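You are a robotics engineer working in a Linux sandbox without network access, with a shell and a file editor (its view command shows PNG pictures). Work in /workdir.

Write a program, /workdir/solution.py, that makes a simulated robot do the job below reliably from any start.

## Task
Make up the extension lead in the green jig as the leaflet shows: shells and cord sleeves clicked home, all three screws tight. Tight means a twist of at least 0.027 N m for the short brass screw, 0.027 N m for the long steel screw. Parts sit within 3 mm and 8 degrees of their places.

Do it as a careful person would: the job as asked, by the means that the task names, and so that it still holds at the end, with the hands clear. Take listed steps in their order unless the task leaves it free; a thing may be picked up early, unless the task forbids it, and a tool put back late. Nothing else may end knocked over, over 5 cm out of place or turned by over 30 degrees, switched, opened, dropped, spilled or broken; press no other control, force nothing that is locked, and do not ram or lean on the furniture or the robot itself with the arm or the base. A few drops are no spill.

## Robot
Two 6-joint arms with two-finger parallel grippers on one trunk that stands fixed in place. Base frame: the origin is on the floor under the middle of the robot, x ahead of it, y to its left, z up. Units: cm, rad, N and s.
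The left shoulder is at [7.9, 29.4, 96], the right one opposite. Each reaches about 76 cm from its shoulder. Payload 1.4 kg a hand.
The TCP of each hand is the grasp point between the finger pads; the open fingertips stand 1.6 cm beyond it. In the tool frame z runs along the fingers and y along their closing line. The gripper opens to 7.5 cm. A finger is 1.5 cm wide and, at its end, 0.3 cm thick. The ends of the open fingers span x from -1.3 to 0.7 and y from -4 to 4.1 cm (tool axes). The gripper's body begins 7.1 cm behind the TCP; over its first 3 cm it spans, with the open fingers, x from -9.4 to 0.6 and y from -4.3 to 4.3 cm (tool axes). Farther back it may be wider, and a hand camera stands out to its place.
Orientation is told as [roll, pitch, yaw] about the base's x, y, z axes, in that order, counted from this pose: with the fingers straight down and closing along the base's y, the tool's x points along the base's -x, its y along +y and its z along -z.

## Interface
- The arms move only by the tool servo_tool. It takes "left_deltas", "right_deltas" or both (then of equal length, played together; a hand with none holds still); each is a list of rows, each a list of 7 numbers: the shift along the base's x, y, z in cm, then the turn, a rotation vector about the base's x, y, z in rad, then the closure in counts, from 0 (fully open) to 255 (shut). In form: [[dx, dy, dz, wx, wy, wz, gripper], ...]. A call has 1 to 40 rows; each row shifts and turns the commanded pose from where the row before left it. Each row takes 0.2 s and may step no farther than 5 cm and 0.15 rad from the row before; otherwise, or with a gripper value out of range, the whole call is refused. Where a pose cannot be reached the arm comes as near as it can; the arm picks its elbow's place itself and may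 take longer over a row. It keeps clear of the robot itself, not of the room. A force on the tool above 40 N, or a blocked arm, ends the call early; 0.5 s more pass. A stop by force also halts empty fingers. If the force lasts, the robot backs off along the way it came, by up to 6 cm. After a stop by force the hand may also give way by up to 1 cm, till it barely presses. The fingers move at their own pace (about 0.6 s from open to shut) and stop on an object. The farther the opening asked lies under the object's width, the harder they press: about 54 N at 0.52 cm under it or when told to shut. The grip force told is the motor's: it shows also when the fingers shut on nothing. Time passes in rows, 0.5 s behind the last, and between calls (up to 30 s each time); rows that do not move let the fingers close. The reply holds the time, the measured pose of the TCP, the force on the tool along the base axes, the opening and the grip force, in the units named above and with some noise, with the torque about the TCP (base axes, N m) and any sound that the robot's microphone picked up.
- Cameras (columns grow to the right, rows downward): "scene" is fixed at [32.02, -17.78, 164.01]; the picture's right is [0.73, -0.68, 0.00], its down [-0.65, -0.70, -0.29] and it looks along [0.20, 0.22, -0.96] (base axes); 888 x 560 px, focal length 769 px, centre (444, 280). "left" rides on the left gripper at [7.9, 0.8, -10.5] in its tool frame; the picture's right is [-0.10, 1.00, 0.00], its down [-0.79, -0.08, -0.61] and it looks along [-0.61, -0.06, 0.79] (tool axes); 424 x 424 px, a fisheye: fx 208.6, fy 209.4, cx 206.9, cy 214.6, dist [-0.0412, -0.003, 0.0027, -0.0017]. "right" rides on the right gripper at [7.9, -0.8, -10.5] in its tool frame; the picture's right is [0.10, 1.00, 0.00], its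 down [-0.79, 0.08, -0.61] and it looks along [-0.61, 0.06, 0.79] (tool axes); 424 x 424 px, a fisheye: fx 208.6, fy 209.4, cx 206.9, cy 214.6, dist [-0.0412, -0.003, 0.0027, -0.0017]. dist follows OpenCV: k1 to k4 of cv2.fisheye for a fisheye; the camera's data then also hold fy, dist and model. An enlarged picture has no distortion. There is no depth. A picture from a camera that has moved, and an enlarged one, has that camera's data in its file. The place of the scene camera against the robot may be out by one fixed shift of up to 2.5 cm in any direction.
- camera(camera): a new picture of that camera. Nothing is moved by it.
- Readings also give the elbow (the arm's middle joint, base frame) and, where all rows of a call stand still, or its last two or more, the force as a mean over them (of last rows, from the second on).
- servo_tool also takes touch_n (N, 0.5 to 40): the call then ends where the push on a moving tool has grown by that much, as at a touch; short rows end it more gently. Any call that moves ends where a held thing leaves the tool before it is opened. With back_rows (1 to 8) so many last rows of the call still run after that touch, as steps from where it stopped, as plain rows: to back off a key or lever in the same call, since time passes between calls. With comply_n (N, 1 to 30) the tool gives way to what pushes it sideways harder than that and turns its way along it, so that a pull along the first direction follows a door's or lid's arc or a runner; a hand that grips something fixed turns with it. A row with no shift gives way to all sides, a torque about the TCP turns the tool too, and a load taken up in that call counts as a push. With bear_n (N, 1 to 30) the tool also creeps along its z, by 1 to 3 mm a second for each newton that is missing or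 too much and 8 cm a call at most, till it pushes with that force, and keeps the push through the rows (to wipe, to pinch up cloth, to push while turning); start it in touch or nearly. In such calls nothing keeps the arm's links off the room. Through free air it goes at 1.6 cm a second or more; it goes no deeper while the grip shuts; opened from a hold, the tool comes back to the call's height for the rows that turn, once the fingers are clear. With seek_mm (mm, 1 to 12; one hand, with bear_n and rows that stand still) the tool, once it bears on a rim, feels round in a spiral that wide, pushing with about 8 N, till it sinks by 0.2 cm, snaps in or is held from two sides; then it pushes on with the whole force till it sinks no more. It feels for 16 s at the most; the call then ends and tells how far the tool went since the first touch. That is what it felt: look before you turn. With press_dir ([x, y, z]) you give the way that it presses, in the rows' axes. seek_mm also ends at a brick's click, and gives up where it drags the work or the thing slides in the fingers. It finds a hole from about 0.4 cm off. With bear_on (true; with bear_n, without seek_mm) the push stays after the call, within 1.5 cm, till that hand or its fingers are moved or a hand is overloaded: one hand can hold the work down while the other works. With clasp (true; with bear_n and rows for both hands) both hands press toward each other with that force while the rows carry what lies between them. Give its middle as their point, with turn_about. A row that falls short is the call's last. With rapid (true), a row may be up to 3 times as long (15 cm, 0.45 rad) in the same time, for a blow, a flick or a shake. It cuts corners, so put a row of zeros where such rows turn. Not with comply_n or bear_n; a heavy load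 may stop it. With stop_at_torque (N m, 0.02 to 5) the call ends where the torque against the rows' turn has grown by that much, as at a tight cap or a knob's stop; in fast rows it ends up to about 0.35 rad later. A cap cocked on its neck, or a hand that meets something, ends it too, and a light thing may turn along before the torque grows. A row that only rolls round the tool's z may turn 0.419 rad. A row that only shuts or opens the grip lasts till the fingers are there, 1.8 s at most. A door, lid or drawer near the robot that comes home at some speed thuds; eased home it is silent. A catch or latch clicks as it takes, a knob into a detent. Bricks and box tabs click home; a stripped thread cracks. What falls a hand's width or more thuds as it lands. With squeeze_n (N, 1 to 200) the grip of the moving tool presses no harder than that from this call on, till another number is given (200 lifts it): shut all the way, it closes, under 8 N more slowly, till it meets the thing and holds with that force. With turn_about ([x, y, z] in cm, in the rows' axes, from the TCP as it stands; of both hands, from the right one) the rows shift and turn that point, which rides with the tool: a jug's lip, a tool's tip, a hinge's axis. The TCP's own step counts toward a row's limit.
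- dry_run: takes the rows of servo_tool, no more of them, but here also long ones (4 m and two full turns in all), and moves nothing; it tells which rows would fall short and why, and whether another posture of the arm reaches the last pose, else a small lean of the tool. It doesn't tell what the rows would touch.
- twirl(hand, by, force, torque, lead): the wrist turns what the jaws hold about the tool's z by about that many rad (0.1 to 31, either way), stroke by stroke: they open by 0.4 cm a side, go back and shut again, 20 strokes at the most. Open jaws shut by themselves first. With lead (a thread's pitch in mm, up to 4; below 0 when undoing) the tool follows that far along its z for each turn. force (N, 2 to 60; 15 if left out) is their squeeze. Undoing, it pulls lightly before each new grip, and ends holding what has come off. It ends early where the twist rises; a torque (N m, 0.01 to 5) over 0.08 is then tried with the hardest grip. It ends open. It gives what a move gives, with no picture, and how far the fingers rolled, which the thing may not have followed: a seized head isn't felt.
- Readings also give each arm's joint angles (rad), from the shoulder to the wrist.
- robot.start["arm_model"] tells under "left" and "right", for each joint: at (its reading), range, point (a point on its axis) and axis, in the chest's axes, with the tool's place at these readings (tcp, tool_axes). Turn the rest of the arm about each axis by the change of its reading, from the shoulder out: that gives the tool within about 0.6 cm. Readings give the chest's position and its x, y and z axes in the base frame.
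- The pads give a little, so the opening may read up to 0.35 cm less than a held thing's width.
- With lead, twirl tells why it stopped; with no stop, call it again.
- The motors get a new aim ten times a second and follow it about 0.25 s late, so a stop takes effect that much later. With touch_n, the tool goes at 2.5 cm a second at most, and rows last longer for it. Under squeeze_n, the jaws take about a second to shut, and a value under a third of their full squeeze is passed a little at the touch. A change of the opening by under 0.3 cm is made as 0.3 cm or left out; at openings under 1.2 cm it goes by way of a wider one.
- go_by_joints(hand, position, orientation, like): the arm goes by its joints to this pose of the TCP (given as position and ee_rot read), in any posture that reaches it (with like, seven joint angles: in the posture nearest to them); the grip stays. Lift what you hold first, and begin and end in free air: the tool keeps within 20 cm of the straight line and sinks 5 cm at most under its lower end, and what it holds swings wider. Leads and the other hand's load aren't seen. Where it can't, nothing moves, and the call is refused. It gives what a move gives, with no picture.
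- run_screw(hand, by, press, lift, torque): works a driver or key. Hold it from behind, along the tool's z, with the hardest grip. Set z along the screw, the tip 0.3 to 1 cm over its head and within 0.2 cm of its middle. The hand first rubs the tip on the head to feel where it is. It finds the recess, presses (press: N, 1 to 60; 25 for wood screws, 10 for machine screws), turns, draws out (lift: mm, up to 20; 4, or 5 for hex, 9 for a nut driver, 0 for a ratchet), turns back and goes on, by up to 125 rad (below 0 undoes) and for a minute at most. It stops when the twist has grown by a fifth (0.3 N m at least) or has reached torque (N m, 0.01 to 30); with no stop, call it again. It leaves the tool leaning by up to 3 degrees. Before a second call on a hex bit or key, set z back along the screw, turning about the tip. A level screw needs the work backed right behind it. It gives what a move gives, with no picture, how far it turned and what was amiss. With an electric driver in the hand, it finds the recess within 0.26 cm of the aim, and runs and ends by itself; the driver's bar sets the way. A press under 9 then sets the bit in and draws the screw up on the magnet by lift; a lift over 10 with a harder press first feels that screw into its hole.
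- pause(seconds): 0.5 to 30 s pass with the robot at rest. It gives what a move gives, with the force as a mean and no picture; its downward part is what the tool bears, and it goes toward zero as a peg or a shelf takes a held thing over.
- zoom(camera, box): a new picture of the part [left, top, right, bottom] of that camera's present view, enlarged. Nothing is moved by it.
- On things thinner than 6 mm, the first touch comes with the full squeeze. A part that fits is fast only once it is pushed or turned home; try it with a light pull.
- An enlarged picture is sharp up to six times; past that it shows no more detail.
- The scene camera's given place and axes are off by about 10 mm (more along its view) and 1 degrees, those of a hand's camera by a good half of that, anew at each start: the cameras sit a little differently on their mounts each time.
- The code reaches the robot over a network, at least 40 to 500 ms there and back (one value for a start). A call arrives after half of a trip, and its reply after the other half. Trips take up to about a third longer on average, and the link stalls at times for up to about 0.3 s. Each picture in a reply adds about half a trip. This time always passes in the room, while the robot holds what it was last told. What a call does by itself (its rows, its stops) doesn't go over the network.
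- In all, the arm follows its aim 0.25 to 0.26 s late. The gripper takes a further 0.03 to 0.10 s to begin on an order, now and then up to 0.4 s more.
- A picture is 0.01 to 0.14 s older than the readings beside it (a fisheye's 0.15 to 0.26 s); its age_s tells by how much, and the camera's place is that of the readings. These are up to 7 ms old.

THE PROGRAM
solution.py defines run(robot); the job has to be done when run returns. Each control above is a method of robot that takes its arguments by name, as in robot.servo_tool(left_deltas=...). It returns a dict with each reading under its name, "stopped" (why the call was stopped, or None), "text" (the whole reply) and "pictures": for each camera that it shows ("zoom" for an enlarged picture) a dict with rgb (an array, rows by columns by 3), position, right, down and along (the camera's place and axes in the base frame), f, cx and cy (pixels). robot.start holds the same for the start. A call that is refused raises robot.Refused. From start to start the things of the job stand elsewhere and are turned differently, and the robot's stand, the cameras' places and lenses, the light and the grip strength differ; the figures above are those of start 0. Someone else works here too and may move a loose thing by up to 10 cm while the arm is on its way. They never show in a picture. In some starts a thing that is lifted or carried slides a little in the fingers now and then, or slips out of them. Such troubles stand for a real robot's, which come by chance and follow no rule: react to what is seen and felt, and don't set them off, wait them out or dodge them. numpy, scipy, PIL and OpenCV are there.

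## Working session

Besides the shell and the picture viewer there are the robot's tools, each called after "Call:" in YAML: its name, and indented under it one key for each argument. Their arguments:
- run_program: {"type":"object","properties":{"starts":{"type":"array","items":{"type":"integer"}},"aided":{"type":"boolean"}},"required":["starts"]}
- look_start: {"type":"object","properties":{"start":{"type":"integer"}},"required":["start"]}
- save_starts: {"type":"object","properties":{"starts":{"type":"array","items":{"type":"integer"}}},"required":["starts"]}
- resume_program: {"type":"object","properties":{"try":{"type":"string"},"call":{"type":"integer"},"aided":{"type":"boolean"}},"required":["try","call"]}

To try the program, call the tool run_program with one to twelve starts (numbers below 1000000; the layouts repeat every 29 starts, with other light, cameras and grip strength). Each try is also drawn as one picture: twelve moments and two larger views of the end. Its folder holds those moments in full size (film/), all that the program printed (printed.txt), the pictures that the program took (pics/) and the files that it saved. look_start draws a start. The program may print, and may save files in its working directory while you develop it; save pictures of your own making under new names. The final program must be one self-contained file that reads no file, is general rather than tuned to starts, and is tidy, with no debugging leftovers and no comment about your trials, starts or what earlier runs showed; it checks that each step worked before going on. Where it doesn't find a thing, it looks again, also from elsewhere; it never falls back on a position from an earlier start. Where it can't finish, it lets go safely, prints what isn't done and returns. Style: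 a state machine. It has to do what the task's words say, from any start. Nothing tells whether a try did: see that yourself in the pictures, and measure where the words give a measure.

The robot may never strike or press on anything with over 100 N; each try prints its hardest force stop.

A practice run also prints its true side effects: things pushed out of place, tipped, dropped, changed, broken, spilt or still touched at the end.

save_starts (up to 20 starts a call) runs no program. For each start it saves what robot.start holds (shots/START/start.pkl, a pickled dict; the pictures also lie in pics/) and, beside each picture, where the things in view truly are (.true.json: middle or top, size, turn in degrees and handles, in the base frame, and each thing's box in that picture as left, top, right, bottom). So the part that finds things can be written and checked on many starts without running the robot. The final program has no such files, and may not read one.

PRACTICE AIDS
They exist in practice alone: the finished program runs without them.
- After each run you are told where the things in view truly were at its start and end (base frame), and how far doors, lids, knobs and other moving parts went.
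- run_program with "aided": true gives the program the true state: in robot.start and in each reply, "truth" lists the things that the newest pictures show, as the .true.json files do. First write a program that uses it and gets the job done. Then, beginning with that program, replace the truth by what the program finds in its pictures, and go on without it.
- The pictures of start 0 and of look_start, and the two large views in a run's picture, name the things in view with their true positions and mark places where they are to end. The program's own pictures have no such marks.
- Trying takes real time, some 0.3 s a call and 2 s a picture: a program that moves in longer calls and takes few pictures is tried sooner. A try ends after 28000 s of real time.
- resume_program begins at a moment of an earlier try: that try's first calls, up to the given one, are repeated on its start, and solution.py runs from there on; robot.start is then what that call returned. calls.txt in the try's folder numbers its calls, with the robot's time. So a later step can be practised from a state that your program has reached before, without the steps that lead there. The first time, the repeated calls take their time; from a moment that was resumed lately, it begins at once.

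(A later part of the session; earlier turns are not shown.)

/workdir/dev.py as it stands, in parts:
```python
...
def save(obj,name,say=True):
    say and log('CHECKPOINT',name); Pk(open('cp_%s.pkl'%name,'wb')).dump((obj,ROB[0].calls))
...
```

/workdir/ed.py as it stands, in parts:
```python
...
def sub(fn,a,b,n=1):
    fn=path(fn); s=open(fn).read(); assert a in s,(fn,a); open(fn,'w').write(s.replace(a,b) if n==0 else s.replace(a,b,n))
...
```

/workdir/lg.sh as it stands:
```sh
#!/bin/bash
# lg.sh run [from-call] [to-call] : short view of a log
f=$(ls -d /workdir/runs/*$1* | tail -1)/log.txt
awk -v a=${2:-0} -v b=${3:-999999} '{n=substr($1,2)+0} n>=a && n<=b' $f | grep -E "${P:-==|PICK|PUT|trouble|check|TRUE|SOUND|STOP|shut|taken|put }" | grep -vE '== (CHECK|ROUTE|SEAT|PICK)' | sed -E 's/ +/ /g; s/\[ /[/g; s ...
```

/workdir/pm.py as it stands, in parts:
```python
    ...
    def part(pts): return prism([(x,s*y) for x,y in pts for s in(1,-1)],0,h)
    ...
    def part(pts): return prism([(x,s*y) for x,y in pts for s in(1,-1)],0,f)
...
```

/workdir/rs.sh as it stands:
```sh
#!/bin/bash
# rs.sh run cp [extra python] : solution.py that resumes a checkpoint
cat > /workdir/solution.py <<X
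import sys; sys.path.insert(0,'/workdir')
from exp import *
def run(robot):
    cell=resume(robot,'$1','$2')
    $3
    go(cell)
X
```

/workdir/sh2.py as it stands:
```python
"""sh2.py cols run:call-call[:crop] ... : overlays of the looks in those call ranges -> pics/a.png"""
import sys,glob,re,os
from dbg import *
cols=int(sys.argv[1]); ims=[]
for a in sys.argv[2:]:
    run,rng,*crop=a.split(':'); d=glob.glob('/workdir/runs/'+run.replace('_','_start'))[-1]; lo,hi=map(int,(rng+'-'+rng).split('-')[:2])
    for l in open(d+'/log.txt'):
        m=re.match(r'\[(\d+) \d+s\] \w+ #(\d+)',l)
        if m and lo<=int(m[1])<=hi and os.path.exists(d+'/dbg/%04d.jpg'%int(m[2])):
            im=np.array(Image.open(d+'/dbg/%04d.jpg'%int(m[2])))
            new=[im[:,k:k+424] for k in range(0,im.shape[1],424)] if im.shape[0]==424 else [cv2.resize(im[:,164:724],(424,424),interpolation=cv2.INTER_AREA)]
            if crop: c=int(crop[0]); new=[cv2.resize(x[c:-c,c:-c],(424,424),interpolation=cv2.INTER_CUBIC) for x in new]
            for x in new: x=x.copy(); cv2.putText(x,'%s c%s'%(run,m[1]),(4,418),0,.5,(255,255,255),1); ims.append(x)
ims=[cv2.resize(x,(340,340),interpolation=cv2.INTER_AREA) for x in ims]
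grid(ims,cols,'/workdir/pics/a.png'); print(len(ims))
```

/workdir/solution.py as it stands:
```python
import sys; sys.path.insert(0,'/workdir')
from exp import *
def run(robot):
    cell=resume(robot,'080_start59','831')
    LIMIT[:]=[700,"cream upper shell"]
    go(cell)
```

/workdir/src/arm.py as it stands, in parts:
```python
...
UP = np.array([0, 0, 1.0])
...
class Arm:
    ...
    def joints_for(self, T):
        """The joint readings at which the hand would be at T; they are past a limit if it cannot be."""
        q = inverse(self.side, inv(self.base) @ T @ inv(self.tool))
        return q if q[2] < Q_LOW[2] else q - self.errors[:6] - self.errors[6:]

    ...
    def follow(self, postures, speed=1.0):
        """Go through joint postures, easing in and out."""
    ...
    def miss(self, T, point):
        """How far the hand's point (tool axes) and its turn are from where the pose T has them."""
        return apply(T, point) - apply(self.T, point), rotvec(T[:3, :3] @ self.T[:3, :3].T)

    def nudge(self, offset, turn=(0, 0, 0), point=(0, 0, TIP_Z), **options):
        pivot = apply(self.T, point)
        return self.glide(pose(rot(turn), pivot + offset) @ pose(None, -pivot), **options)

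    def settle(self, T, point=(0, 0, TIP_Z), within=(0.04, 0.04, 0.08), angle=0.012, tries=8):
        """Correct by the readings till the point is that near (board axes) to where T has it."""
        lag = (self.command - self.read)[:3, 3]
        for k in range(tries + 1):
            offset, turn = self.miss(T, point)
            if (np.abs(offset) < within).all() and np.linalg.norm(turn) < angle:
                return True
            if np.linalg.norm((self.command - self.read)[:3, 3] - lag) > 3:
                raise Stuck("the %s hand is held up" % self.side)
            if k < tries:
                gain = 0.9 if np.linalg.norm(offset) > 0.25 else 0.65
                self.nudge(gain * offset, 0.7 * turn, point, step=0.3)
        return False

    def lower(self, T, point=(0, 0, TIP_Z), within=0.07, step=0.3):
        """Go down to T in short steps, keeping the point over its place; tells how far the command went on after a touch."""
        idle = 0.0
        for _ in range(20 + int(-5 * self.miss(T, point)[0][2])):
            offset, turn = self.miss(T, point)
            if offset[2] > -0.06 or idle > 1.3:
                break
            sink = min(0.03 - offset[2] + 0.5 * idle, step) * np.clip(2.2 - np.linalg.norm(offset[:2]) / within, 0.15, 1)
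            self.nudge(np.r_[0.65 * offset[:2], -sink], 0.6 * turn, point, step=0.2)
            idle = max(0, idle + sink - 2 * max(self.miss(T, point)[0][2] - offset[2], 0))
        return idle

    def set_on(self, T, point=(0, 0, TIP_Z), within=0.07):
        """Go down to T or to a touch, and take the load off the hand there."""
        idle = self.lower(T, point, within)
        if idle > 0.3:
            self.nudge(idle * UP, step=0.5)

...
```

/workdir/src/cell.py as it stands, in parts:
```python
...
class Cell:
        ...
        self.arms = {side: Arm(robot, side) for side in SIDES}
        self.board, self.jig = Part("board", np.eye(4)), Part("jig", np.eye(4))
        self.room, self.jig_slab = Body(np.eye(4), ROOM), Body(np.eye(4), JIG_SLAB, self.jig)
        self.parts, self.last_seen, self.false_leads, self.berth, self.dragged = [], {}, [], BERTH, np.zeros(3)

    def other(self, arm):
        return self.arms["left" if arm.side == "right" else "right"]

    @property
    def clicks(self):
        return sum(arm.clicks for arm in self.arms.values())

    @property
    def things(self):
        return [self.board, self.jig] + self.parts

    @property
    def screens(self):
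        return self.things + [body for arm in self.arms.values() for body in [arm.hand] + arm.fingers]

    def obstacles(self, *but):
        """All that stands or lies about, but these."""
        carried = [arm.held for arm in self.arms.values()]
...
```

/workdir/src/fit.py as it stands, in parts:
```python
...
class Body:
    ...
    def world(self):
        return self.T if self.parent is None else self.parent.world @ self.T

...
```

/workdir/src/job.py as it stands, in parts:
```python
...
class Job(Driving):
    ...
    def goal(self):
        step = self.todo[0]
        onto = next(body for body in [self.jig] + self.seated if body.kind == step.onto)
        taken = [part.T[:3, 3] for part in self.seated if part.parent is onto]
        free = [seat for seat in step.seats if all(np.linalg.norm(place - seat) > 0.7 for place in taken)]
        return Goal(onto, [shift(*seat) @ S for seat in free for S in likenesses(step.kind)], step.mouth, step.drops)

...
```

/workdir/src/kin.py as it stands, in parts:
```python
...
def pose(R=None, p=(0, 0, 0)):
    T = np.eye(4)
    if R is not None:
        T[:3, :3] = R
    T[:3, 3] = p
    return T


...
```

```bash
cd /workdir; awk '{n=substr($1,2)+0} n>=1144 && n<=1186' runs/082_start59/log.txt | sed -E 's/ +/ /g; s/\[ /[/g' | cut -c1-230; head -3 runs/082_start59/trace.txt; awk '{n=$1+0; if (n==0) n=substr($1,2)+0} n>=1158 && n<=1183' runs/082_start59/trace.txt | cut -c1-200;  python3 sh2.py 4 082_59:1144-1195:30; sed -n 250,300p src/cell.py
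```

```text
[1144 2294s] look #46 r 0.66/0.61 u2=26 white_sleeve:0.65/1497(84) jig:0.94/102(19) f:0.76/158(20) f:0.65/395(31) | w:0.05,-0.02,0.16,-1.8,0.6,-0.0 h:0.00,-0.01,0.01,-0.0,-0.0,-0.0 h:0.06,-0.04,0.06,0.1,0.2,0.3
[1144 2294s] == ROUTE white sleeve real 372 cpu 64
[1144 2294s] step SEAT 0.383 True
[1144 2294s] == SEAT white sleeve real 372 cpu 64
[1144 2294s] PUT right tilt=[12. -0.] x=[-1. 0.1] open=1.98 cost=0.21 gT=[1.35 0. 1.49] w=0.88 drop=0.10 [2.07 0. 0.66 0. 0. 0. ]
[1145 2298s] spotter 1.567
[1149 2303s] look #47 r 0.61/0.50 u2=33 jig:0.61/2227(92) white_lower:0.51/3302(72) white_sleeve:0.64/1493(83) f:0.77/158(21) f:0.75/363(36) | w:-0.02,0.00,0.01,0.6,-0.1,0.1 w:0.00,-0.00,0.00,-0.1,-0.0,0.0 h:-0.09,0.15,0.03,-0.1,0
[1159 2315s] look #48 r 0.61/0.52 u2=15 jig:0.63/2141(94) white_lower:0.54/3362(78) white_sleeve:0.59/1474(71) f:0.84/156(23) f:0.72/375(35) | w:-0.00,0.00,0.00,0.2,-0.1,-0.0 w:0.00,-0.00,0.00,-0.1,-0.0,0.0 h:-0.03,0.00,0.00,0.0,-
[1181 2344s] put (array([-0.051, -0.068, -0.733]), array([0.001, -0.003, 0. ])) [0.08 -1.054 4.087]
[1186 2350s] look #49 r 0.53/0.51 u2=17 jig:0.63/2348(98) white_lower:0.51/3280(70) white_sleeve:0.27/1597(5) f:0.46/84(5) f:0.69/262(26) | w:0.23,0.03,-0.06,1.0,1.8,-3.0 w:-0.00,-0.00,0.00,-0.0,-0.0,0.0 h:0.00,-0.02,0.00,0.0,-0.0
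[1186 2350s] seat white sleeve [0.232 0.03 -0.062 0.017 0.031 -0.052]
[1186 2350s] == CHECK white sleeve real 418 cpu 70
[1186 2350s] TRUE [4.9 1.1 2.2 -3. 7. ] est [4.52 1.31 2.03]
[1186 2350s] check white sleeve [0.232 0.03 -0.062 0.017 0.031 -0.052] -0.055
[1186 2350s] == PRESS white sleeve real 418 cpu 70
832 l n24 cmd -43.68  -0.73   9.94 | got -43.43  -0.73   9.79 | lag  -0.12  -0.05  -0.03 | F   0.3   0.2   0.0 | qlag   0.54  -0.24   0.32  -0.23  -0.61  -0.51 | at -31.84 -18.77  21.19 w7.51  
833 r n10 cmd  -9.35  -2.43  -1.10 | got  -9.41  -1.96  -0.21 | lag  -0.07  -0.27  -0.35 | F  -0.0   0.1   0.8 | qlag   0.13   0.05   0.84  -0.74   0.14  -0.13 | at   6.59  -4.60   4.21 w0.81  
834 l n20 cmd  34.26  -1.49  -8.33 | got  34.02  -1.57  -8.37 | lag   0.13   0.04   0.01 | F  -0.0  -0.1   0.5 | qlag  -0.09   0.01   0.24  -0.74   0.13  -0.02 | at   1.91 -20.48  12.63 w7.51  
1160 r n2  cmd   0.02  -0.05   0.04 | got  -0.05  -0.08   0.03 | lag   0.16   0.17   0.06 | F  -0.3   0.0  -0.3 | qlag  -0.33  -0.16   0.35  -0.59   0.33   0.44 | at   5.95   1.21   2.41 w0.84  
1161 r n2  cmd   0.05   0.01   0.01 | got   0.06   0.10   0.38 | lag   0.14   0.08  -0.32 | F   0.3  -1.3  -0.7 | qlag  -0.26   0.03   0.82  -1.11   0.30  -0.04 | at   6.02   1.31   2.80 w0.84  
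1162 r n3  cmd   0.00  -0.07  -0.33 | got   0.00   0.03  -0.01 | lag   0.15  -0.02  -0.64 | F   0.4  -0.5  -1.3 | qlag  -0.23   0.29   1.05  -1.35   0.31  -0.28 | at   6.02   1.33   2.79 w0.84  
1163 r n3  cmd   0.00  -0.09  -0.32 | got  -0.15  -0.03  -0.08 | lag   0.30  -0.08  -0.88 | F   0.5  -5.1   3.1 | qlag  -0.34   0.28   1.60  -1.83   0.20  -0.15 | at   5.87   1.29   2.71 w0.84  
1164 r n2  cmd   0.13  -0.06  -0.25 | got   0.15   0.08   0.03 | lag   0.29  -0.22  -1.16 | F   0.3   0.9   2.5 | qlag  -0.22   0.37   2.00  -2.15   0.01  -0.20 | at   6.02   1.38   2.74 w0.84  
1165 r n3  cmd   0.01  -0.14  -0.28 | got  -0.11  -0.06  -0.07 | lag   0.40  -0.30  -1.38 | F   1.3  -1.4   2.3 | qlag  -0.20   0.91   1.26  -1.40  -0.36  -0.12 | at   5.91   1.31   2.68 w0.84  
1166 r n2  cmd   0.11  -0.08  -0.22 | got   0.05   0.02   0.01 | lag   0.46  -0.40  -1.61 | F   0.5  -1.5   2.7 | qlag  -0.14   0.94   1.64  -1.65  -0.62  -0.26 | at   5.97   1.33   2.69 w0.84  
1167 r n2  cmd   0.06  -0.09  -0.23 | got  -0.07  -0.02  -0.01 | lag   0.59  -0.47  -1.83 | F   0.8   0.1   4.0 | qlag  -0.19   1.30   1.34  -1.31  -0.80  -0.22 | at   5.90   1.31   2.68 w0.84  
1168 r n2  cmd   0.09  -0.06  -0.03 | got   0.03   0.01  -0.02 | lag   0.65  -0.54  -1.84 | F  -0.1  -0.7   3.5 | qlag  -0.18   1.39   1.10  -0.88  -0.95  -0.22 | at   5.93   1.32   2.66 w0.84  
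1169 r n2  cmd   0.07  -0.06  -0.09 | got  -0.01  -0.01  -0.00 | lag   0.72  -0.59  -1.93 | F   0.6  -0.7   2.7 | qlag  -0.21   1.39   1.30  -0.96  -1.05  -0.17 | at   5.93   1.30   2.66 w0.84  
1170 r n2  cmd   0.07  -0.05  -0.12 | got   0.01   0.02   0.00 | lag   0.78  -0.66  -2.06 | F   0.1  -0.3   4.9 | qlag  -0.17   1.46   1.34  -0.89  -1.30  -0.19 | at   5.93   1.32   2.67 w0.84  
1171 r n2  cmd   0.07  -0.06  -0.08 | got   0.06   0.00   0.01 | lag   0.79  -0.72  -2.15 | F   0.3  -0.4   3.2 | qlag  -0.09   1.59   1.21  -0.70  -1.48  -0.30 | at   5.99   1.32   2.68 w0.84  
1172 r n3  cmd   0.03  -0.06  -0.23 | got  -0.04  -0.02  -0.01 | lag   0.85  -0.77  -2.37 | F   0.5  -1.9   3.7 | qlag  -0.12   1.55   1.82  -1.33  -1.57  -0.23 | at   5.96   1.30   2.67 w0.84  
1173 r n3  cmd   0.04  -0.05  -0.23 | got   0.03   0.02  -0.01 | lag   0.87  -0.83  -2.59 | F  -0.1  -0.5   5.6 | qlag  -0.05   1.55   2.29  -1.82  -1.75  -0.28 | at   5.99   1.32   2.66 w0.84  
1174 r n3  cmd   0.03  -0.06  -0.22 | got  -0.10  -0.04  -0.02 | lag   0.99  -0.85  -2.79 | F   1.1   0.9   6.7 | qlag  -0.12   2.06   1.67  -1.31  -1.92  -0.29 | at   5.89   1.28   2.64 w0.84  
1175 r n2  cmd   0.10  -0.05  -0.03 | got   0.02   0.01   0.04 | lag   1.07  -0.91  -2.86 | F  -0.3   2.5   3.9 | qlag  -0.15   2.37   1.14  -0.68  -2.03  -0.24 | at   5.91   1.29   2.68 w0.84  
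1176 r n2  cmd   0.09  -0.06  -0.07 | got   0.03   0.00  -0.05 | lag   1.12  -0.97  -2.88 | F   0.6  -2.3   5.4 | qlag  -0.14   2.18   1.52  -0.86  -2.16  -0.30 | at   5.94   1.29   2.63 w0.84  
1177 r n3  cmd   0.06  -0.05  -0.20 | got   0.01   0.04  -0.02 | lag   1.17  -1.06  -3.06 | F   0.1  -1.0   6.0 | qlag  -0.13   2.42   1.42  -0.72  -2.25  -0.23 | at   5.95   1.33   2.61 w0.84  
1178 r n2  cmd   0.06  -0.07  -0.08 | got  -0.04  -0.02  -0.01 | lag   1.27  -1.11  -3.14 | F   0.2  -2.6   6.1 | qlag  -0.16   2.38   1.62  -0.77  -2.41  -0.21 | at   5.91   1.31   2.60 w0.84  
1179 r n2  cmd   0.09  -0.06  -0.04 | got   0.02   0.01  -0.01 | lag   1.33  -1.18  -3.17 | F  -0.1  -1.7   6.5 | qlag  -0.16   2.31   1.79  -0.72  -2.55  -0.27 | at   5.93   1.32   2.59 w0.84  
1180 r n2  cmd   0.07  -0.06  -0.09 | got   0.02   0.02   0.01 | lag   1.38  -1.27  -3.27 | F  -0.1  -0.7   6.6 | qlag  -0.14   2.32   1.95  -0.74  -2.68  -0.29 | at   5.95   1.34   2.60 w0.84  
1181 r n4  cmd   0.00   0.00   1.35 | got   0.12  -0.05   0.06 | lag   1.26  -1.22  -1.98 | F   0.1  -1.1   4.1 | qlag  -0.05   0.91   1.71   0.66  -2.65  -0.31 | at   6.08   1.29   2.66 w0.84  
1182 r n2  cmd   0.00   0.00   0.00 | got   0.65  -0.66  -0.80 | lag   0.61  -0.56  -1.18 | F   0.3  -1.2   0.6 | qlag  -0.18   0.43   1.59  -0.73  -0.84  -0.11 | at   6.72   0.63   1.88 w1.94  
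1183 r n8  cmd   0.01   0.02   2.70 | got   0.50  -0.76   1.33 | lag   0.12   0.22   0.19 | F   0.5  -4.7   0.4 | qlag   0.01  -0.82   1.06  -1.10  -0.61  -0.23 | at   7.22  -0.12   3.22 w1.94  
11
        yield from map(over, (0, 2, 4.5, 8, 13, 18))
        for k in range(120):
            first, last = over((0, 2, 6)[k % 3])
            via = np.mean([first, last] + [PARKED] * (k % 4), axis=0) + random.normal(0, 0.1 + k / 300, 6)
            if slack(via) > 0.1 and 0.8 < via[2] < 2.1 and forward(arm.side, via)[0, 3] > 22:
                yield [first, via, last]

    def travel(self, arm, q):
        """Take the arm to a posture, over whatever stands between and round the other arm."""
        room, best = self.rooms(arm), (np.inf, None)
        ends = [(room(posture), arm.pose_at(posture)[:3, 3]) for posture in (arm.q, q)]

        def shortfall(path):
            worst = 0.0
            for a, b in zip(path[:-1], path[1:]):
                count = int(np.abs(b - a) @ (45, 45, 30, 24, 17, 9) / 1.5) + 1
                for posture in np.linspace(a, b, count + 1)[1:]:
                    tip = arm.pose_at(posture)[:3, 3]
                    need = np.min([(1.5, self.berth)] + [free + np.linalg.norm(tip - end) * np.array([0.35, 0.2]) for free, end in ends], axis=0)
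                    worst = max(worst, ((need - room(posture)) * (1, 0.3)).max())
                    if worst >= best[0]:
                        return worst
            return worst

        for vias in self.ways(arm, q):
            best = min(best, (shortfall([arm.q] + vias + [q]), vias), key=lambda way: way[0])
            if best[0] < 0.15:
                break
        self.note("travel" if best[0] < 0.15 and len(best[1]) == 2 else "detour", arm.side, best[0], len(best[1]), ends[0][0], ends[1][0])
        if arm.follow(best[1] + [q]):
            raise Stuck("the %s arm was stopped on its way" % arm.side)

    def make_room(self, arm):
        """Move an arm away from the other, joint by joint."""
        room, path = self.rooms(arm), [arm.q]
        while len(path) < 8 and room(path[-1])[1] < self.berth:
            steps = [path[-1] + sign * step for step in np.diag([0.04, 0.04, 0.06, 0.08, 0.1, 0.15]) for sign in (1, -1, 0)]
            path.append(max((q for q in steps if slack(q) >= min(0.03, slack(arm.q))), key=lambda q: room(q) @ (5, 1)))
        if len(path) > 1:
            arm.follow(path[1:])

    def park(self, arm, way=()):
        """Fold an arm away, and swing it outward as far as these postures of the other arm ask."""
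        busy = [self.other(arm).balls(q) for q in way]
        for swing in (0, 0.3, 0.6):
            q = PARKED + (SIDES[arm.side] * swing, 0, 0, 0, 0, 0)
            if all(apart(arm.balls(q), balls) >= self.berth for balls in busy):
                break
        if np.abs(arm.q - q).max() > 0.1:
            self.travel(arm, q)
```

View /workdir/pics/a.png

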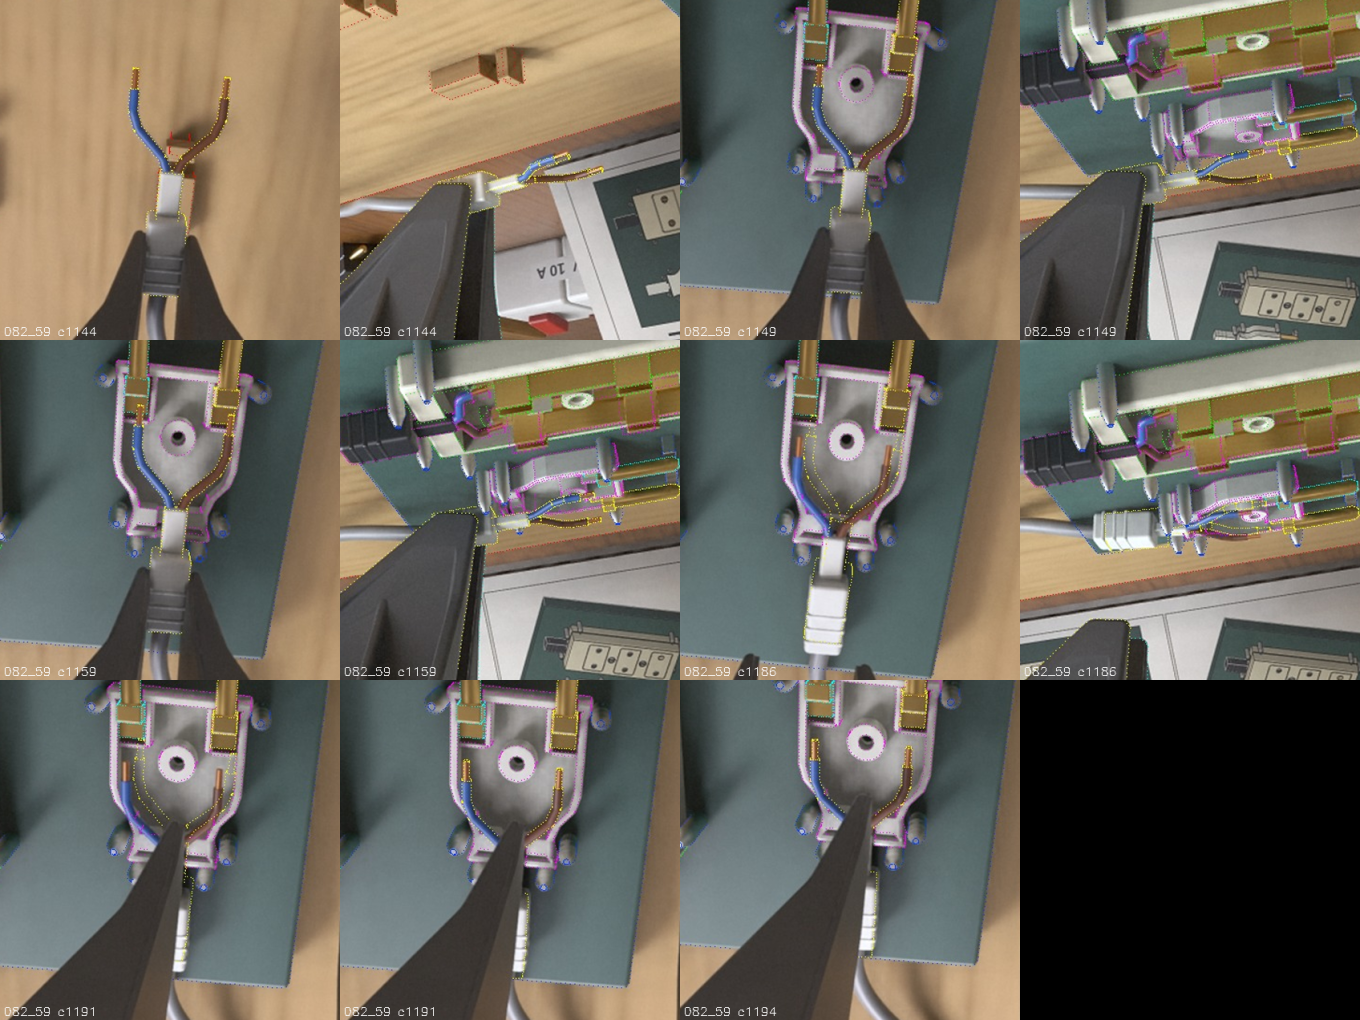

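```bash
cd /workdir; cat > /tmp/e.py <<'EOF'
from ed import *
sub('arm.py','''            idle = max(0, idle + sink - 2 * max(self.miss(T, point)[0][2] - offset[2], 0))''','''            idle = max(0, idle + sink - 2 * max(self.miss(T, point)[0][2] - offset[2], -0.05))''')
sub('arm.py','''        idle = self.lower(T, point, within)
        if idle > 0.3:
            self.nudge(idle * UP, step=0.5)''','''        lag = self.lag
        idle = self.lower(T, point, within)
        if idle > 0.3:
            aside = (self.lag - lag) * (1, 1, 0)
            self.nudge(idle * UP - aside * (1 - 0.3 / max(np.linalg.norm(aside), 0.3)), step=0.5)''')
sub('arm.py','''    @property
    def emptied(self):''','''    @property
    def lag(self):
        """How far the command lies from the reading (board axes)."""
        return self.base[:3, :3] @ (self.command - self.read)[:3, 3]

    @property
    def emptied(self):''')
sub('arm.py','''        lag = (self.command - self.read)[:3, 3]
        for k''','''        lag = self.lag
        for k''')
sub('arm.py','''np.linalg.norm((self.command - self.read)[:3, 3] - lag) > 3''','''np.linalg.norm(self.lag - lag) > 3''')
EOF
python3 /tmp/e.py; sed -n 300,382p src/cell.py | head -30
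cat > xs.py <<'EOF'
from exp import *
def sweep(cell,pts):
    arm=cell.holder; part=arm.held; P=cell.goal().onto.world@cell.goal().seats[0]
    for x,y,z,yaw in pts:
        T=P@pose(rz(np.radians(yaw)),(x,y,z))@inv(part.T)
        arm.follow([arm.joints_for(T)])
    cell.todo[0]=cell.todo[0]._replace(push=0)
EOF
./rs.sh 080_start59 831 'import xs; xs.sweep(cell,[(8,-2.5,1.6,0),(0,0,2.0,0)]); LIMIT[:]=[700,"PRESS","RECOVER"]'
```

```text
    def go(self, arm, T):
        """Take the hand to a pose, with the other arm out of the way."""
        q, other = arm.joints_for(T), self.other(arm)
        if slack(q) < 0:
            raise Stuck("out of the %s arm's reach" % arm.side)
        way = np.linspace(arm.q, q, 10)
        there = other.balls(other.q)
        if any(apart(arm.balls(p), there) < self.berth or gap(arm.solids(arm.pose_at(p), loaded=True), other.bodies, 4) < 4 for p in way):
            self.park(other, way[5:])
        self.travel(arm, q)

    def vantages(self, arm, point, distances, above=0.32):
        """Poses of the hand from which its camera sees the point clear of the fingers, each with the ray."""
        aim = unit(arm.camera.T[:3, :3] @ (0, -above, 1))
        for heading, tilt, distance in product(np.radians(np.arange(0, 360, 20)), np.radians([8, 20, 32, 44, 56, 68]), distances):
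            R = rz(heading) @ ry(np.arctan2(-aim[0], aim[2]) - tilt) @ DOWN
            T = pose(R, point - distance * R @ aim - R @ arm.camera.T[:3, 3])
            q = arm.joints_for(T)
            if slack(q) > 0.08 and q[2] > 0.65:
                yield T, q, R @ aim

    def visible(self, eye, points, solids, grow=0.1):
        """The share of the points that none of the (pose, solid) pairs hides."""
        hidden = [solid.hides(apply(inv(T), eye), apply(inv(T), points), grow) for T, solid in solids]
        return 1 - np.any(hidden, axis=0).mean() if hidden else 1.0

    def vantage(self, arm, point, distance, unlike=(), above=0.32, points=None):
        """The cost and pose of a hand that sees the point, or the points, from that far and from other sides than these rays."""
        if points is None:
```

Call:
resume_program:
  try: "080_start59"
  call: 831
  aided: true

```text
start 59: the program ran to its end; ended at 1798 s after 28 calls; force stops 0; side effects: none; picture: runs/083_start59/film.png
truly, at the start (base frame, cm): brass prong middle [49.4, 12.2, 73.3], turned 104.0 degrees; brass contact rail middle [48.8, 18.5, 74.3], turned -90.0 degrees; brass prong middle [45.7, 12.9, 73.3], turned -6.0 degrees; brass contact rail middle [54.1, 24.3, 73.5], turned 20.0 degrees; cream lower shell middle [61.0, 18.5, 74.0], turned -90.0 degrees; white upper shell middle [54.6, 9.5, 74.0], turned -90.0 degrees; cream upper shell middle [57.1, 34.3, 73.1], turned 90.0 degrees; white cord sleeve middle [57.0, -16.1, 74.0], turned -90.0 degrees; black cord sleeve middle [51.2, -16.6, 74.0], turned -90.0 degrees; long steel screw middle [50.0, 36.2, 72.2], turned -16.0 degrees; long steel screw middle [46.2, 32.0, 72.2], turned 13.0 degrees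; green jig middle [53.8, -2.0, 74.4], turned -90.0 degrees; lead work board middle [53.8, -5.0, 74.6], turned -90.0 degrees; yellow flat screwdriver middle [60.1, 26.8, 79.7], turned -90.0 degrees; short grey cord middle [53.8, -29.6, 73.3]
truly, at the end (base frame, cm): brass prong middle [56.0, -2.8, 75.0], turned -93.0 degrees; brass contact rail middle [48.3, -1.8, 75.2], turned -93.0 degrees; brass prong middle [54.1, -2.7, 75.0], turned -93.0 degrees; brass contact rail middle [50.3, -1.9, 75.2], turned -93.0 degrees; white lower shell middle [54.9, -4.9, 74.8], turned -94.0 degrees; cream lower shell middle [49.3, -2.4, 74.9], turned -93.0 degrees; white upper shell middle [54.6, 9.5, 74.0], turned -90.0 degrees; cream upper shell middle [57.1, 34.3, 73.1], turned 90.0 degrees; white cord sleeve middle [57.0, -16.1, 74.0], turned -90.0 degrees; black cord sleeve middle [49.1, -7.2, 75.5], turned -86.0 degrees; short brass screw middle [48.9, 24.6, 73.2], turned -44.0 degrees; long steel screw middle [50.0, 36.2, 72.2], turned -16.0 degrees; long steel screw middle [46.2, 32.0, 72.2], turned 13.0 degrees; green jig middle [51.9, -2.5, 74.4], turned -93.0 degrees; lead work board middle [53.8, -5.0, 74.6], turned -90.0 degrees; short grey cord middle [53.2, -25.7, 73.4]
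```

```bash
cd /workdir; ./lg.sh 083_start59; ./rs.sh 080_start59 831 'import xs; xs.sweep(cell,[(0,0,2.0,0),(0,-3,2.0,-20),(0,0,2.0,0)]); LIMIT[:]=[700,"PRESS","RECOVER"]'
```

```text
[833] PUT right tilt=[12. -1.] x=[-1. 0.1] open=1.98 cost=0.03 gT=[1.35 0. 1.49] w=0.88 drop=0.10 [5.02 0. 0.86 0. 0. 0. ]
[855] put (array([0.179, 0.095, -0.104]), array([-0.002, -0.002, -0.003])) [-0.903 3.806 -0.557]
[859] TRUE [5.2 -4.7 2.5 4. 6. ] est [5.22 -4.56 2.48]
[859] check black sleeve [-0.051 0.089 0.202 0.064 0.046 0.111] 0.23
[859] == PRESS black sleeve real 29 cpu 9
```

Call:
resume_program:
  try: "080_start59"
  call: 831
  aided: true

```text
start 59: the program ran to its end; ended at 1788 s after 20 calls; force stops 0; side effects: none; picture: runs/084_start59/film.png
truly, at the start (base frame, cm): brass prong middle [49.4, 12.2, 73.3], turned 104.0 degrees; brass contact rail middle [48.8, 18.5, 74.3], turned -90.0 degrees; brass prong middle [45.7, 12.9, 73.3], turned -6.0 degrees; brass contact rail middle [54.1, 24.3, 73.5], turned 20.0 degrees; cream lower shell middle [61.0, 18.5, 74.0], turned -90.0 degrees; white upper shell middle [54.6, 9.5, 74.0], turned -90.0 degrees; cream upper shell middle [57.1, 34.3, 73.1], turned 90.0 degrees; white cord sleeve middle [57.0, -16.1, 74.0], turned -90.0 degrees; black cord sleeve middle [51.2, -16.6, 74.0], turned -90.0 degrees; long steel screw middle [50.0, 36.2, 72.2], turned -16.0 degrees; long steel screw middle [46.2, 32.0, 72.2], turned 13.0 degrees; green jig middle [53.8, -2.0, 74.4], turned -90.0 degrees; lead work board middle [53.8, -5.0, 74.6], turned -90.0 degrees; yellow flat screwdriver middle [60.1, 26.8, 79.7], turned -90.0 degrees; short grey cord middle [53.8, -29.6, 73.3]
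truly, at the end (base frame, cm): brass prong middle [56.0, -2.8, 75.0], turned -93.0 degrees; brass contact rail middle [48.3, -1.8, 75.2], turned -93.0 degrees; brass prong middle [54.1, -2.7, 75.0], turned -93.0 degrees; brass contact rail middle [50.2, -1.9, 75.2], turned -94.0 degrees; white lower shell middle [54.9, -4.9, 74.8], turned -94.0 degrees; cream lower shell middle [49.3, -2.4, 74.9], turned -93.0 degrees; white upper shell middle [54.6, 9.5, 74.0], turned -90.0 degrees; cream upper shell middle [57.1, 34.3, 73.1], turned 90.0 degrees; white cord sleeve middle [57.0, -16.1, 74.0], turned -90.0 degrees; black cord sleeve middle [49.1, -7.2, 75.5], turned -85.0 degrees; short brass screw middle [48.9, 24.6, 73.2], turned -44.0 degrees; long steel screw middle [50.0, 36.2, 72.2], turned -16.0 degrees; long steel screw middle [46.2, 32.0, 72.2], turned 13.0 degrees; green jig middle [51.9, -2.5, 74.4], turned -94.0 degrees; lead work board middle [53.8, -5.0, 74.6], turned -90.0 degrees; short grey cord middle [53.3, -25.6, 73.4]
```

```bash
cd /workdir; ./lg.sh 084_start59; ls runs/084_start59/film
```

```text
[834] PUT right tilt=[12. -1.] x=[-1. 0.1] open=1.98 cost=0.03 gT=[1.35 0. 1.49] w=0.88 drop=0.10 [5.02 0. 0.86 0. 0. 0. ]
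[846] put (array([0.038, 0.056, -0.067]), array([0.001, -0.004, 0. ])) [-1.103 0.693 0.403]
[851] TRUE [5.2 -4.7 2.5 5. 6. ] est [5.22 -4.55 2.48]
[851] check black sleeve [-0.06 0.115 0.202 0.068 0.051 0.142] 0.233
[851] == PRESS black sleeve real 22 cpu 8
00_1751s.png
01_1751s.png
02_1751s.png
03_1751s.png
04_1751s.png
05_1751s.png
06_1788s.png
07_1788s.png
08_1788s.png
09_1788s.png
10_1788s.png
11_1788s.png
```

```bash
cd /workdir; python3 -c "
from PIL import Image
im=Image.open('runs/084_start59/film/11_1788s.png'); print(im.size); im.save('pics/a.png')"
```

```text
(640, 400)
```

View /workdir/runs/084_start59/film.png

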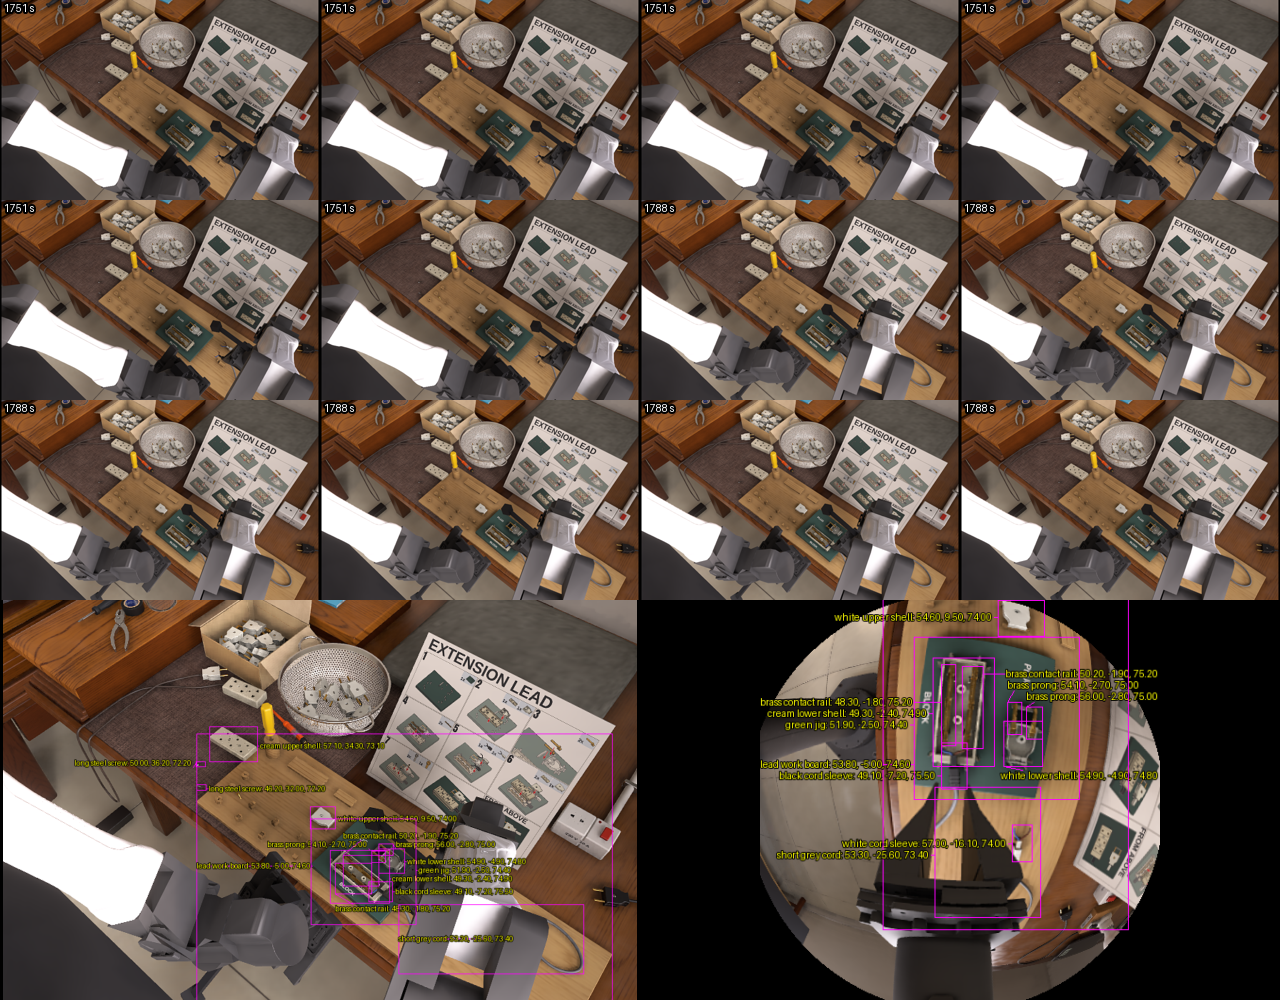

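```bash
cd /workdir; sed -n 1,125p src/plan.py
```

```text
from passing import *

# ---------------------------------------------------------------- choosing grips and ways

MAP_CORNER, MAP_CELL = np.array([-60.0, -22.0]), 0.2
PASS_COST, STAGE_COST = 0.8, 1.6

Shove = namedtuple("Shove", "body way on_top arm T point")


class Goal:
    """The seats of a part on another body, the height above them at which it enters, and those at which it may be let go."""

    def __init__(self, onto, seats, mouth, drops):
        self.onto, self.seats, self.mouth, self.drops = onto, seats, mouth, np.arange(drops[0], drops[1] + 0.01, 0.1)


def reach(arm, P, grip):
    """What a grip on a part at P costs at the least."""
    return np.inf if grip.T[:3, 2] @ P[2, :3] > -0.4 else strain(arm, P @ grip.T, raised(P @ grip.T, HOVER))


class Planner(Passing):
    def heights(self, *but):
        """A function that tells the height of the highest known thing at each point."""
        grid = np.full((220, 500), TABLE_Z, np.float32)
        pieces = [apply(b.world, piece) for b in self.obstacles(self.room, *but) for piece in b.solid.pieces]
        for corners in sorted(pieces, key=lambda c: c[:, 2].max()):
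            outline = cv2.convexHull(np.round((corners[:, :2] - MAP_CORNER) / MAP_CELL).astype(np.int32))
            cv2.fillConvexPoly(grid, outline, float(corners[:, 2].max()))

        def height(points):
            cells = np.clip(np.round((np.asarray(points)[..., :2] - MAP_CORNER) / MAP_CELL).astype(int), 0, (499, 219))
            return grid[cells[..., 1], cells[..., 0]]
        return height

    def stages(self, part, R):
        """Poses, each with a cost, in which the part could lie, resting like that, free and level on the board or the jig."""
        height, rest = self.heights(part), lying(part.kind, R)
        half = apply(rest, part.solid.corners).max(0)[:2]
        grid = np.array(list(product(*(np.linspace(-1, 1, int(4 * h) + 8) for h in half), [0])))
        spots = np.array(list(product(np.arange(-29, 4.1, 0.5), np.arange(-9, 6.1, 0.5), [0])))
        spots[:, 2] = height(spots)
        spots = spots[(np.abs(spots[:, 2]) < 0.1) | (np.abs(spots[:, 2] - JIG_CLEAR) < 0.1)]

        def levels(size, yaw):
            return height(spots[:, None] + (grid * np.r_[size, 0]) @ rz(yaw).T) - spots[:, 2:]

        poses = []
        for yaw in np.radians(np.arange(0, 180, 30)):
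            around = [levels(half + margin, yaw) for margin in (0.3, 0.7, 1.1, 1.5)]
            room = sum((level.max(1) < 0.05) * (0.5 + 0.5 * (level.min(1) > -0.05)) for level in around)
            room *= np.abs(levels(np.maximum(0.7 * half, np.minimum(half + 0.6, 1.2)), yaw)).max(1) < 0.05
            cost, taken = 0.3 * (4 - room) + 0.2 * (spots[:, 2] < 1) + 0.04 * np.maximum(spots[:, 1], 0), []
            for k in np.argsort(cost)[:np.count_nonzero(room)]:
                if room[k] and len(taken) < 5 and all(np.linalg.norm(spots[k] - spot) > 6 for spot in taken):
                    taken.append(spots[k])
                    poses += [(cost[k], pose(rz(yaw + turn), spots[k]) @ rest) for turn in (0, np.pi)]
        return poses

    def set_down(self, arm):
        """Lay the held part on a free place, however it lies between the fingers."""
        part, options = arm.held, []
        places = sorted(self.stages(part, rests(part.kind)[0]), key=lambda place: place[0])[:40:2]
        for (cost, P), yaw, pitch in product(places, np.radians(np.arange(0, 360, 45)), PITCHES):
            T = pose(rz(yaw) @ DOWN @ ry(pitch))
            corners = [apply(*pair) for pair in ((T @ part.T, part.solid.corners), (T, FINGERS[1].corners))]
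            middle, ground = apply(T @ part.T, part.solid.middle), apply(P, part.solid.corners)[:, 2].min()
            lowest = np.vstack(corners)[:, 2].min()
            T = shift(*(apply(P, part.solid.middle) - middle)[:2], ground + 0.2 - lowest) @ T
            options.append((cost + middle[2] - lowest, T))

        def judge(item):
            cost, T = item
            cost += strain(arm, T, raised(T, HOVER))
            return cost < np.inf and gap(arm.solids(T, arm.width + 1.2, True), self.obstacles(), 0.1) >= 0.1 and (cost, T)

        T = cheapest([(option[0], option) for option in options], judge)[1]
        if T is None:
            raise Stuck("there is no place for the %s" % part.kind)
        self.go(arm, raised(T, HOVER))
        arm.set_on(T, within=0.25)
        self.let_go(arm, arm.width + 1.2)

    def any_hold(self, part, seed):
        """A Hold with which to take a part out of an awkward place or posture, or None; another seed favours other holds."""
        def judge(pair):
            hold = self.hold(pair[0], part, part.world, pair[1], PICK_DROPS + (0.14, 0.2))
            return hold and (hold.cost + pair[1].cost + random.uniform(0, 0.15 * seed), hold)

        random = np.random.default_rng(seed)
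        pairs = product(self.arms.values(), GRIPS[part.kind] + list(rough_grips(part.solid, part.world)))
        return cheapest([(grip.cost + reach(arm, part.world, grip), (arm, grip)) for arm, grip in pairs], judge, patience=6)[1]

    def cramp(self, part):
        """A cost for what stands round a part, and for there being no hold on it."""
        height, corners = self.heights(part), apply(part.world, part.solid.outline[::len(part.solid.outline) // 30])
        around = np.array([rz(k * np.pi / 4)[0] * margin for k in range(8) for margin in (0.3, 0.6, 0.9, 1.2)])
        held = any(self.hold(arm, part, part.world, grip, PICK_DROPS[-1:]) for arm, grip in product(self.arms.values(), GRIPS[part.kind]))
        return 6 * np.mean(height(corners[:, None] + around) > corners[:, 2].min() + 0.15) + 1.5 * (not held)

    def shover(self, body, way, steps, ground):
        """The cost and a Shove that takes a body through the steps: by a fingertip behind it, or else by one that bears on it."""
        def fits_at(arm, T):
            room = min(gap(arm.solids(raised(T, z), 0.0), things + [body] * (not on_top), 0.2) for z in (0.15 * (not on_top), 0.8))
            return room > 0.03 and min(room, *(gap(arm.solids(step @ T, 0.0), things, 0.2) for step in steps[2::2]))

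        things, points, across = self.obstacles(body), apply(body.world, body.solid.outline), np.cross(UP, way)
        turns, length = np.arctan2(way[1], way[0]) + np.radians([90, 180, 270]), steps[-1][:3, 3] @ way
        back, on_top = np.r_[body.middle[:2], ground + 0.06] + way * ((points - body.middle) @ way).min(), False
        for aside, behind in product((0, 0.3, -0.3, 0.55, -0.55), (0.55, 0.9)):
            cost, how = self.fingertip(back + aside * across - behind * way, turns, fits_at, WIDE)
            if how is not None:
                return 0.3 * cost + 0.5 * abs(aside), Shove(body, way * (length + behind - 0.3), on_top, *how)
        on_top = True
        for ahead, aside in product((0, 0.15, 0.3), (0, 0.4, -0.4, 0.8, -0.8)):
            spot = body.middle + aside * across + ahead * way
            under = points[(np.abs((points - spot) @ way) < 0.2) & (np.abs((points - spot) @ across) < 0.4)]
            if len(under) and under[:, 2].max() > body.middle[2] + 0.1:
                cost, how = self.fingertip(np.r_[spot[:2], under[:, 2].max()], turns, fits_at)
                if how is not None:
                    return 0.4 * length + 0.3 * cost + 0.5 * abs(aside) + ahead, Shove(body, way * length, on_top, *how)
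        return np.inf, None

    def best_shove(self, part, loose):
```

```bash
cd /workdir; sed -n 125,263p src/plan.py
```

```text
    def best_shove(self, part, loose):
        """The Shove of a part, or of a loose one beside it, that makes most room round the part; or None."""
        def judge(item):
            cost, body, way, steps = item
            extra, shove = self.shover(body, way, steps, height(body.middle))
            return shove and (cost + extra, shove)

        options, height = [], self.heights(*loose)
        for body in (b for b in loose if b is part or gap([(part.world, part.solid)], [b], 1.0) < 1.0):
            start, things = body.T, self.obstacles(body)
            along = start[:3, 2] if "screw" in body.kind else start[:3, 0]
            for turn, length in product(np.arange(8) * np.pi / 4, (0.6, 1.5, 2.7, 4.2)):
                way = rz(turn) @ unit(along * (1, 1, 0))
                steps = [shift(*t * way + 0.12 * UP) for t in np.arange(0, length + 0.1, 0.3)]
                rooms = [gap([(step @ start, body.solid)], things, 0.1) for step in steps]
                track = body.middle + np.outer(np.arange(0.3, length + 0.4, 0.3), way)
                if min(rooms) > rooms[0] - 0.03 and np.ptp(height(track)) < 0.1 and track[-1, 1] > min(TABLE_EDGE + 0.6, track[0, 1]):
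                    body.T = shift(*length * way) @ start
                    cost = self.cramp(part) + 0.08 * length + 0.3 * abs(np.sin(2 * turn))
                    options.append((cost, (cost, body, way, steps)))
                    body.T = start
        return cheapest(options, judge, patience=3)[1]

    def shove(self, body, way, on_top, arm, T, point):
        """Slide a body over the ground with the shut fingers."""
        self.note("shove", body.kind, way, on_top, arm.side, T[:3, 0], T[:3, 2])
        T = self.come_over(arm, T, point, body)
        idle = arm.lower(raised(T, -0.4 if on_top else -0.1), point)
        arm.nudge((0.55 if on_top else 1) * idle * UP, step=0.5)
        T = shift(*(T - arm.T)[:2, 3], 0) @ arm.T
        for share in np.linspace(0, 1, int(np.linalg.norm(way) / 0.6) + 2)[1:]:
            arm.settle(shift(*share * way) @ T, point, within=(0.15, 0.15, 0.1), angle=0.04, tries=6 if on_top else 2)
        lag = arm.base[:3, :3] @ (arm.command - arm.read)[:3, 3]
        arm.nudge(-max(0.4, lag @ unit(way)) * unit(way))
        arm.rise(HOVER)
        body.T = shift(*way / 2) @ body.T


class Route:
    """Finds the cheapest way for a part to its goal: with one grip, from hand to hand, or by laying it down between."""

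    def __init__(self, cell, part, goal):
        self.cell, self.part, self.goal = cell, part, goal
        self.pairs = list(product(cell.arms.values(), GRIPS[part.kind]))
        self.finish, self.passing, self.least, self.stages = map(cache, (self.finish, self.passing, self.least, self.stages))

    def least(self, arm, grip):
        return min(reach(arm, self.goal.onto.world @ seat, grip) for seat in self.goal.seats)

    def bound(self, arm, grip):
        return min(self.least(arm, grip), PASS_COST + 0.5)

    def finish(self, arm, grip):
        """The cost, and the Hold and the seat, for seating the part with this grip."""
        def judge(seat):
            hold = self.cell.hold(arm, self.part, self.goal.onto.world @ seat, grip, self.goal.drops)
            return hold and (hold.cost, (hold, seat))

        return cheapest([(reach(arm, self.goal.onto.world @ seat, grip), seat) for seat in self.goal.seats], judge)

    def passing(self, giver, give, need=0.27):
        """The cost and the Meeting for passing the part to a grip with which the other hand can seat it."""
        taker = self.cell.other(giver)

        def judge(item):
            grip, S = item
            cost = PASS_COST + grip.cost + self.finish(taker, grip)[0]
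            meeting = cost < np.inf and self.cell.meeting(self.part, giver, give, Grip(S @ grip.T, grip.width), need)
            return meeting and (cost + meeting.cost, meeting)

        options = [(PASS_COST + 0.5 + grip.cost + self.least(taker, grip) + 0.5 * abs((S @ grip.T)[:3, 2] @ give.T[:3, 2]), (grip, S))
                   for grip, S in product(GRIPS[self.part.kind], likenesses(self.part.kind))]
        return cheapest(options, judge)

    def onward(self, arm, grip):
        cost = self.finish(arm, grip)[0]
        return cost if cost < PASS_COST + 1 else min(cost, self.passing(arm, grip)[0])

    def taking(self, P):
        """The cost and the Hold for taking the part at P, so that it need not be laid down again."""
        def judge(pair):
            hold = self.cell.hold(pair[0], self.part, P, pair[1], PICK_DROPS)
            return hold and (hold.cost + pair[1].cost + self.onward(*pair), hold)

        options = [(grip.cost + reach(arm, P, grip), (arm, grip)) for arm, grip in self.pairs]
        return cheapest([(cost + self.bound(*pair), pair) for cost, pair in options if cost < np.inf], judge)

    def stages(self, k):
        """Places where the part could lie in its k-th way, each with a lower bound of what it costs from there."""
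        found = []
        for cost, P in self.cell.stages(self.part, rests(self.part.kind)[k]):
            options = [(grip.cost + reach(arm, P, grip), (arm, grip)) for arm, grip in self.pairs if grip.cost < 1.2]
            options = [(own + self.bound(*pair), (own, pair)) for own, pair in options if own < np.inf]
            found.append((cost, cheapest(options, lambda item: (item[0] + self.onward(*item[1]), item))[0], P))
        return found

    def laying(self, arm, grip, limit=np.inf):
        """The cost, and the Hold and the part's pose, for laying it down from this grip where it can be taken better."""
        def judge(item):
            cost, P, S = item
            hold = self.cell.hold(arm, self.part, P @ S, grip, np.arange(0, 0.7, 0.1))
            return hold and (STAGE_COST + cost + hold.cost + self.taking(P)[0], (hold, P @ S))

        options = []
        for k, R in enumerate(rests(self.part.kind)):
            S = min(likenesses(self.part.kind), key=lambda S: (R @ S[:3, :3] @ grip.T[:3, 2])[2])
            if (R @ S[:3, :3] @ grip.T[:3, 2])[2] < -0.5:
                options += [(STAGE_COST + cost + ahead + reach(arm, P @ S, grip), (cost, P, S)) for cost, ahead, P in self.stages(k)]
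        return cheapest(options, judge, limit, 3)

    def first_hold(self):
        """The cost, and the Hold with which to take the part where it lies (or None)."""
        P = self.part.world
        cost, best = self.taking(P)
        if cost > STAGE_COST + 0.8:
            for arm in self.cell.arms.values():
                options = sorted(((grip.cost + reach(arm, P, grip), grip) for grip in GRIPS[self.part.kind]), key=lambda o: o[0])
                holds = filter(None, (self.cell.hold(arm, self.part, P, grip, PICK_DROPS) for bound, grip in options if bound < np.inf))
                for hold in islice(holds, 3):
                    own = hold.cost + hold.grip.cost
                    cost, best = min((cost, best), (own + self.laying(arm, hold.grip, cost - own)[0], hold), key=lambda o: o[0])
        self.cell.note("route", self.part.kind, cost)
        return cost, best

    def next_step(self, arm):
        """What to do with the held part: ("SEAT", (Hold, seat)), ("PASS", Meeting) or ("LAY", (Hold, pose))."""
        present, meant = arm.present_grip(), arm.meant_grip
        near = np.linalg.norm(twist(inv(meant.T) @ present.T) * (1, 1, 1, 2, 2, 2)) < 0.25
        for grip in [meant, present][::1 if near else -1]:
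            cost, how = self.finish(arm, grip)
            steps = [("SEAT", cost + (how is not None and reach(arm, self.goal.onto.world @ how[1], present)), how)]
            if steps[0][1] > PASS_COST + 2:
                steps.append(("PASS", *self.passing(arm, grip, 0.27 if grip is meant else 0.15)))
                steps.append(("LAY", *self.laying(arm, grip, min(step[1] for step in steps) - 0.7)))
            name, cost, how = min(steps, key=lambda step: step[1])
            self.cell.note("step", name, cost, near)
            if cost < np.inf:
                return name, how
        raise Stuck("the %s cannot be taken on as it is held" % self.part.kind)
```

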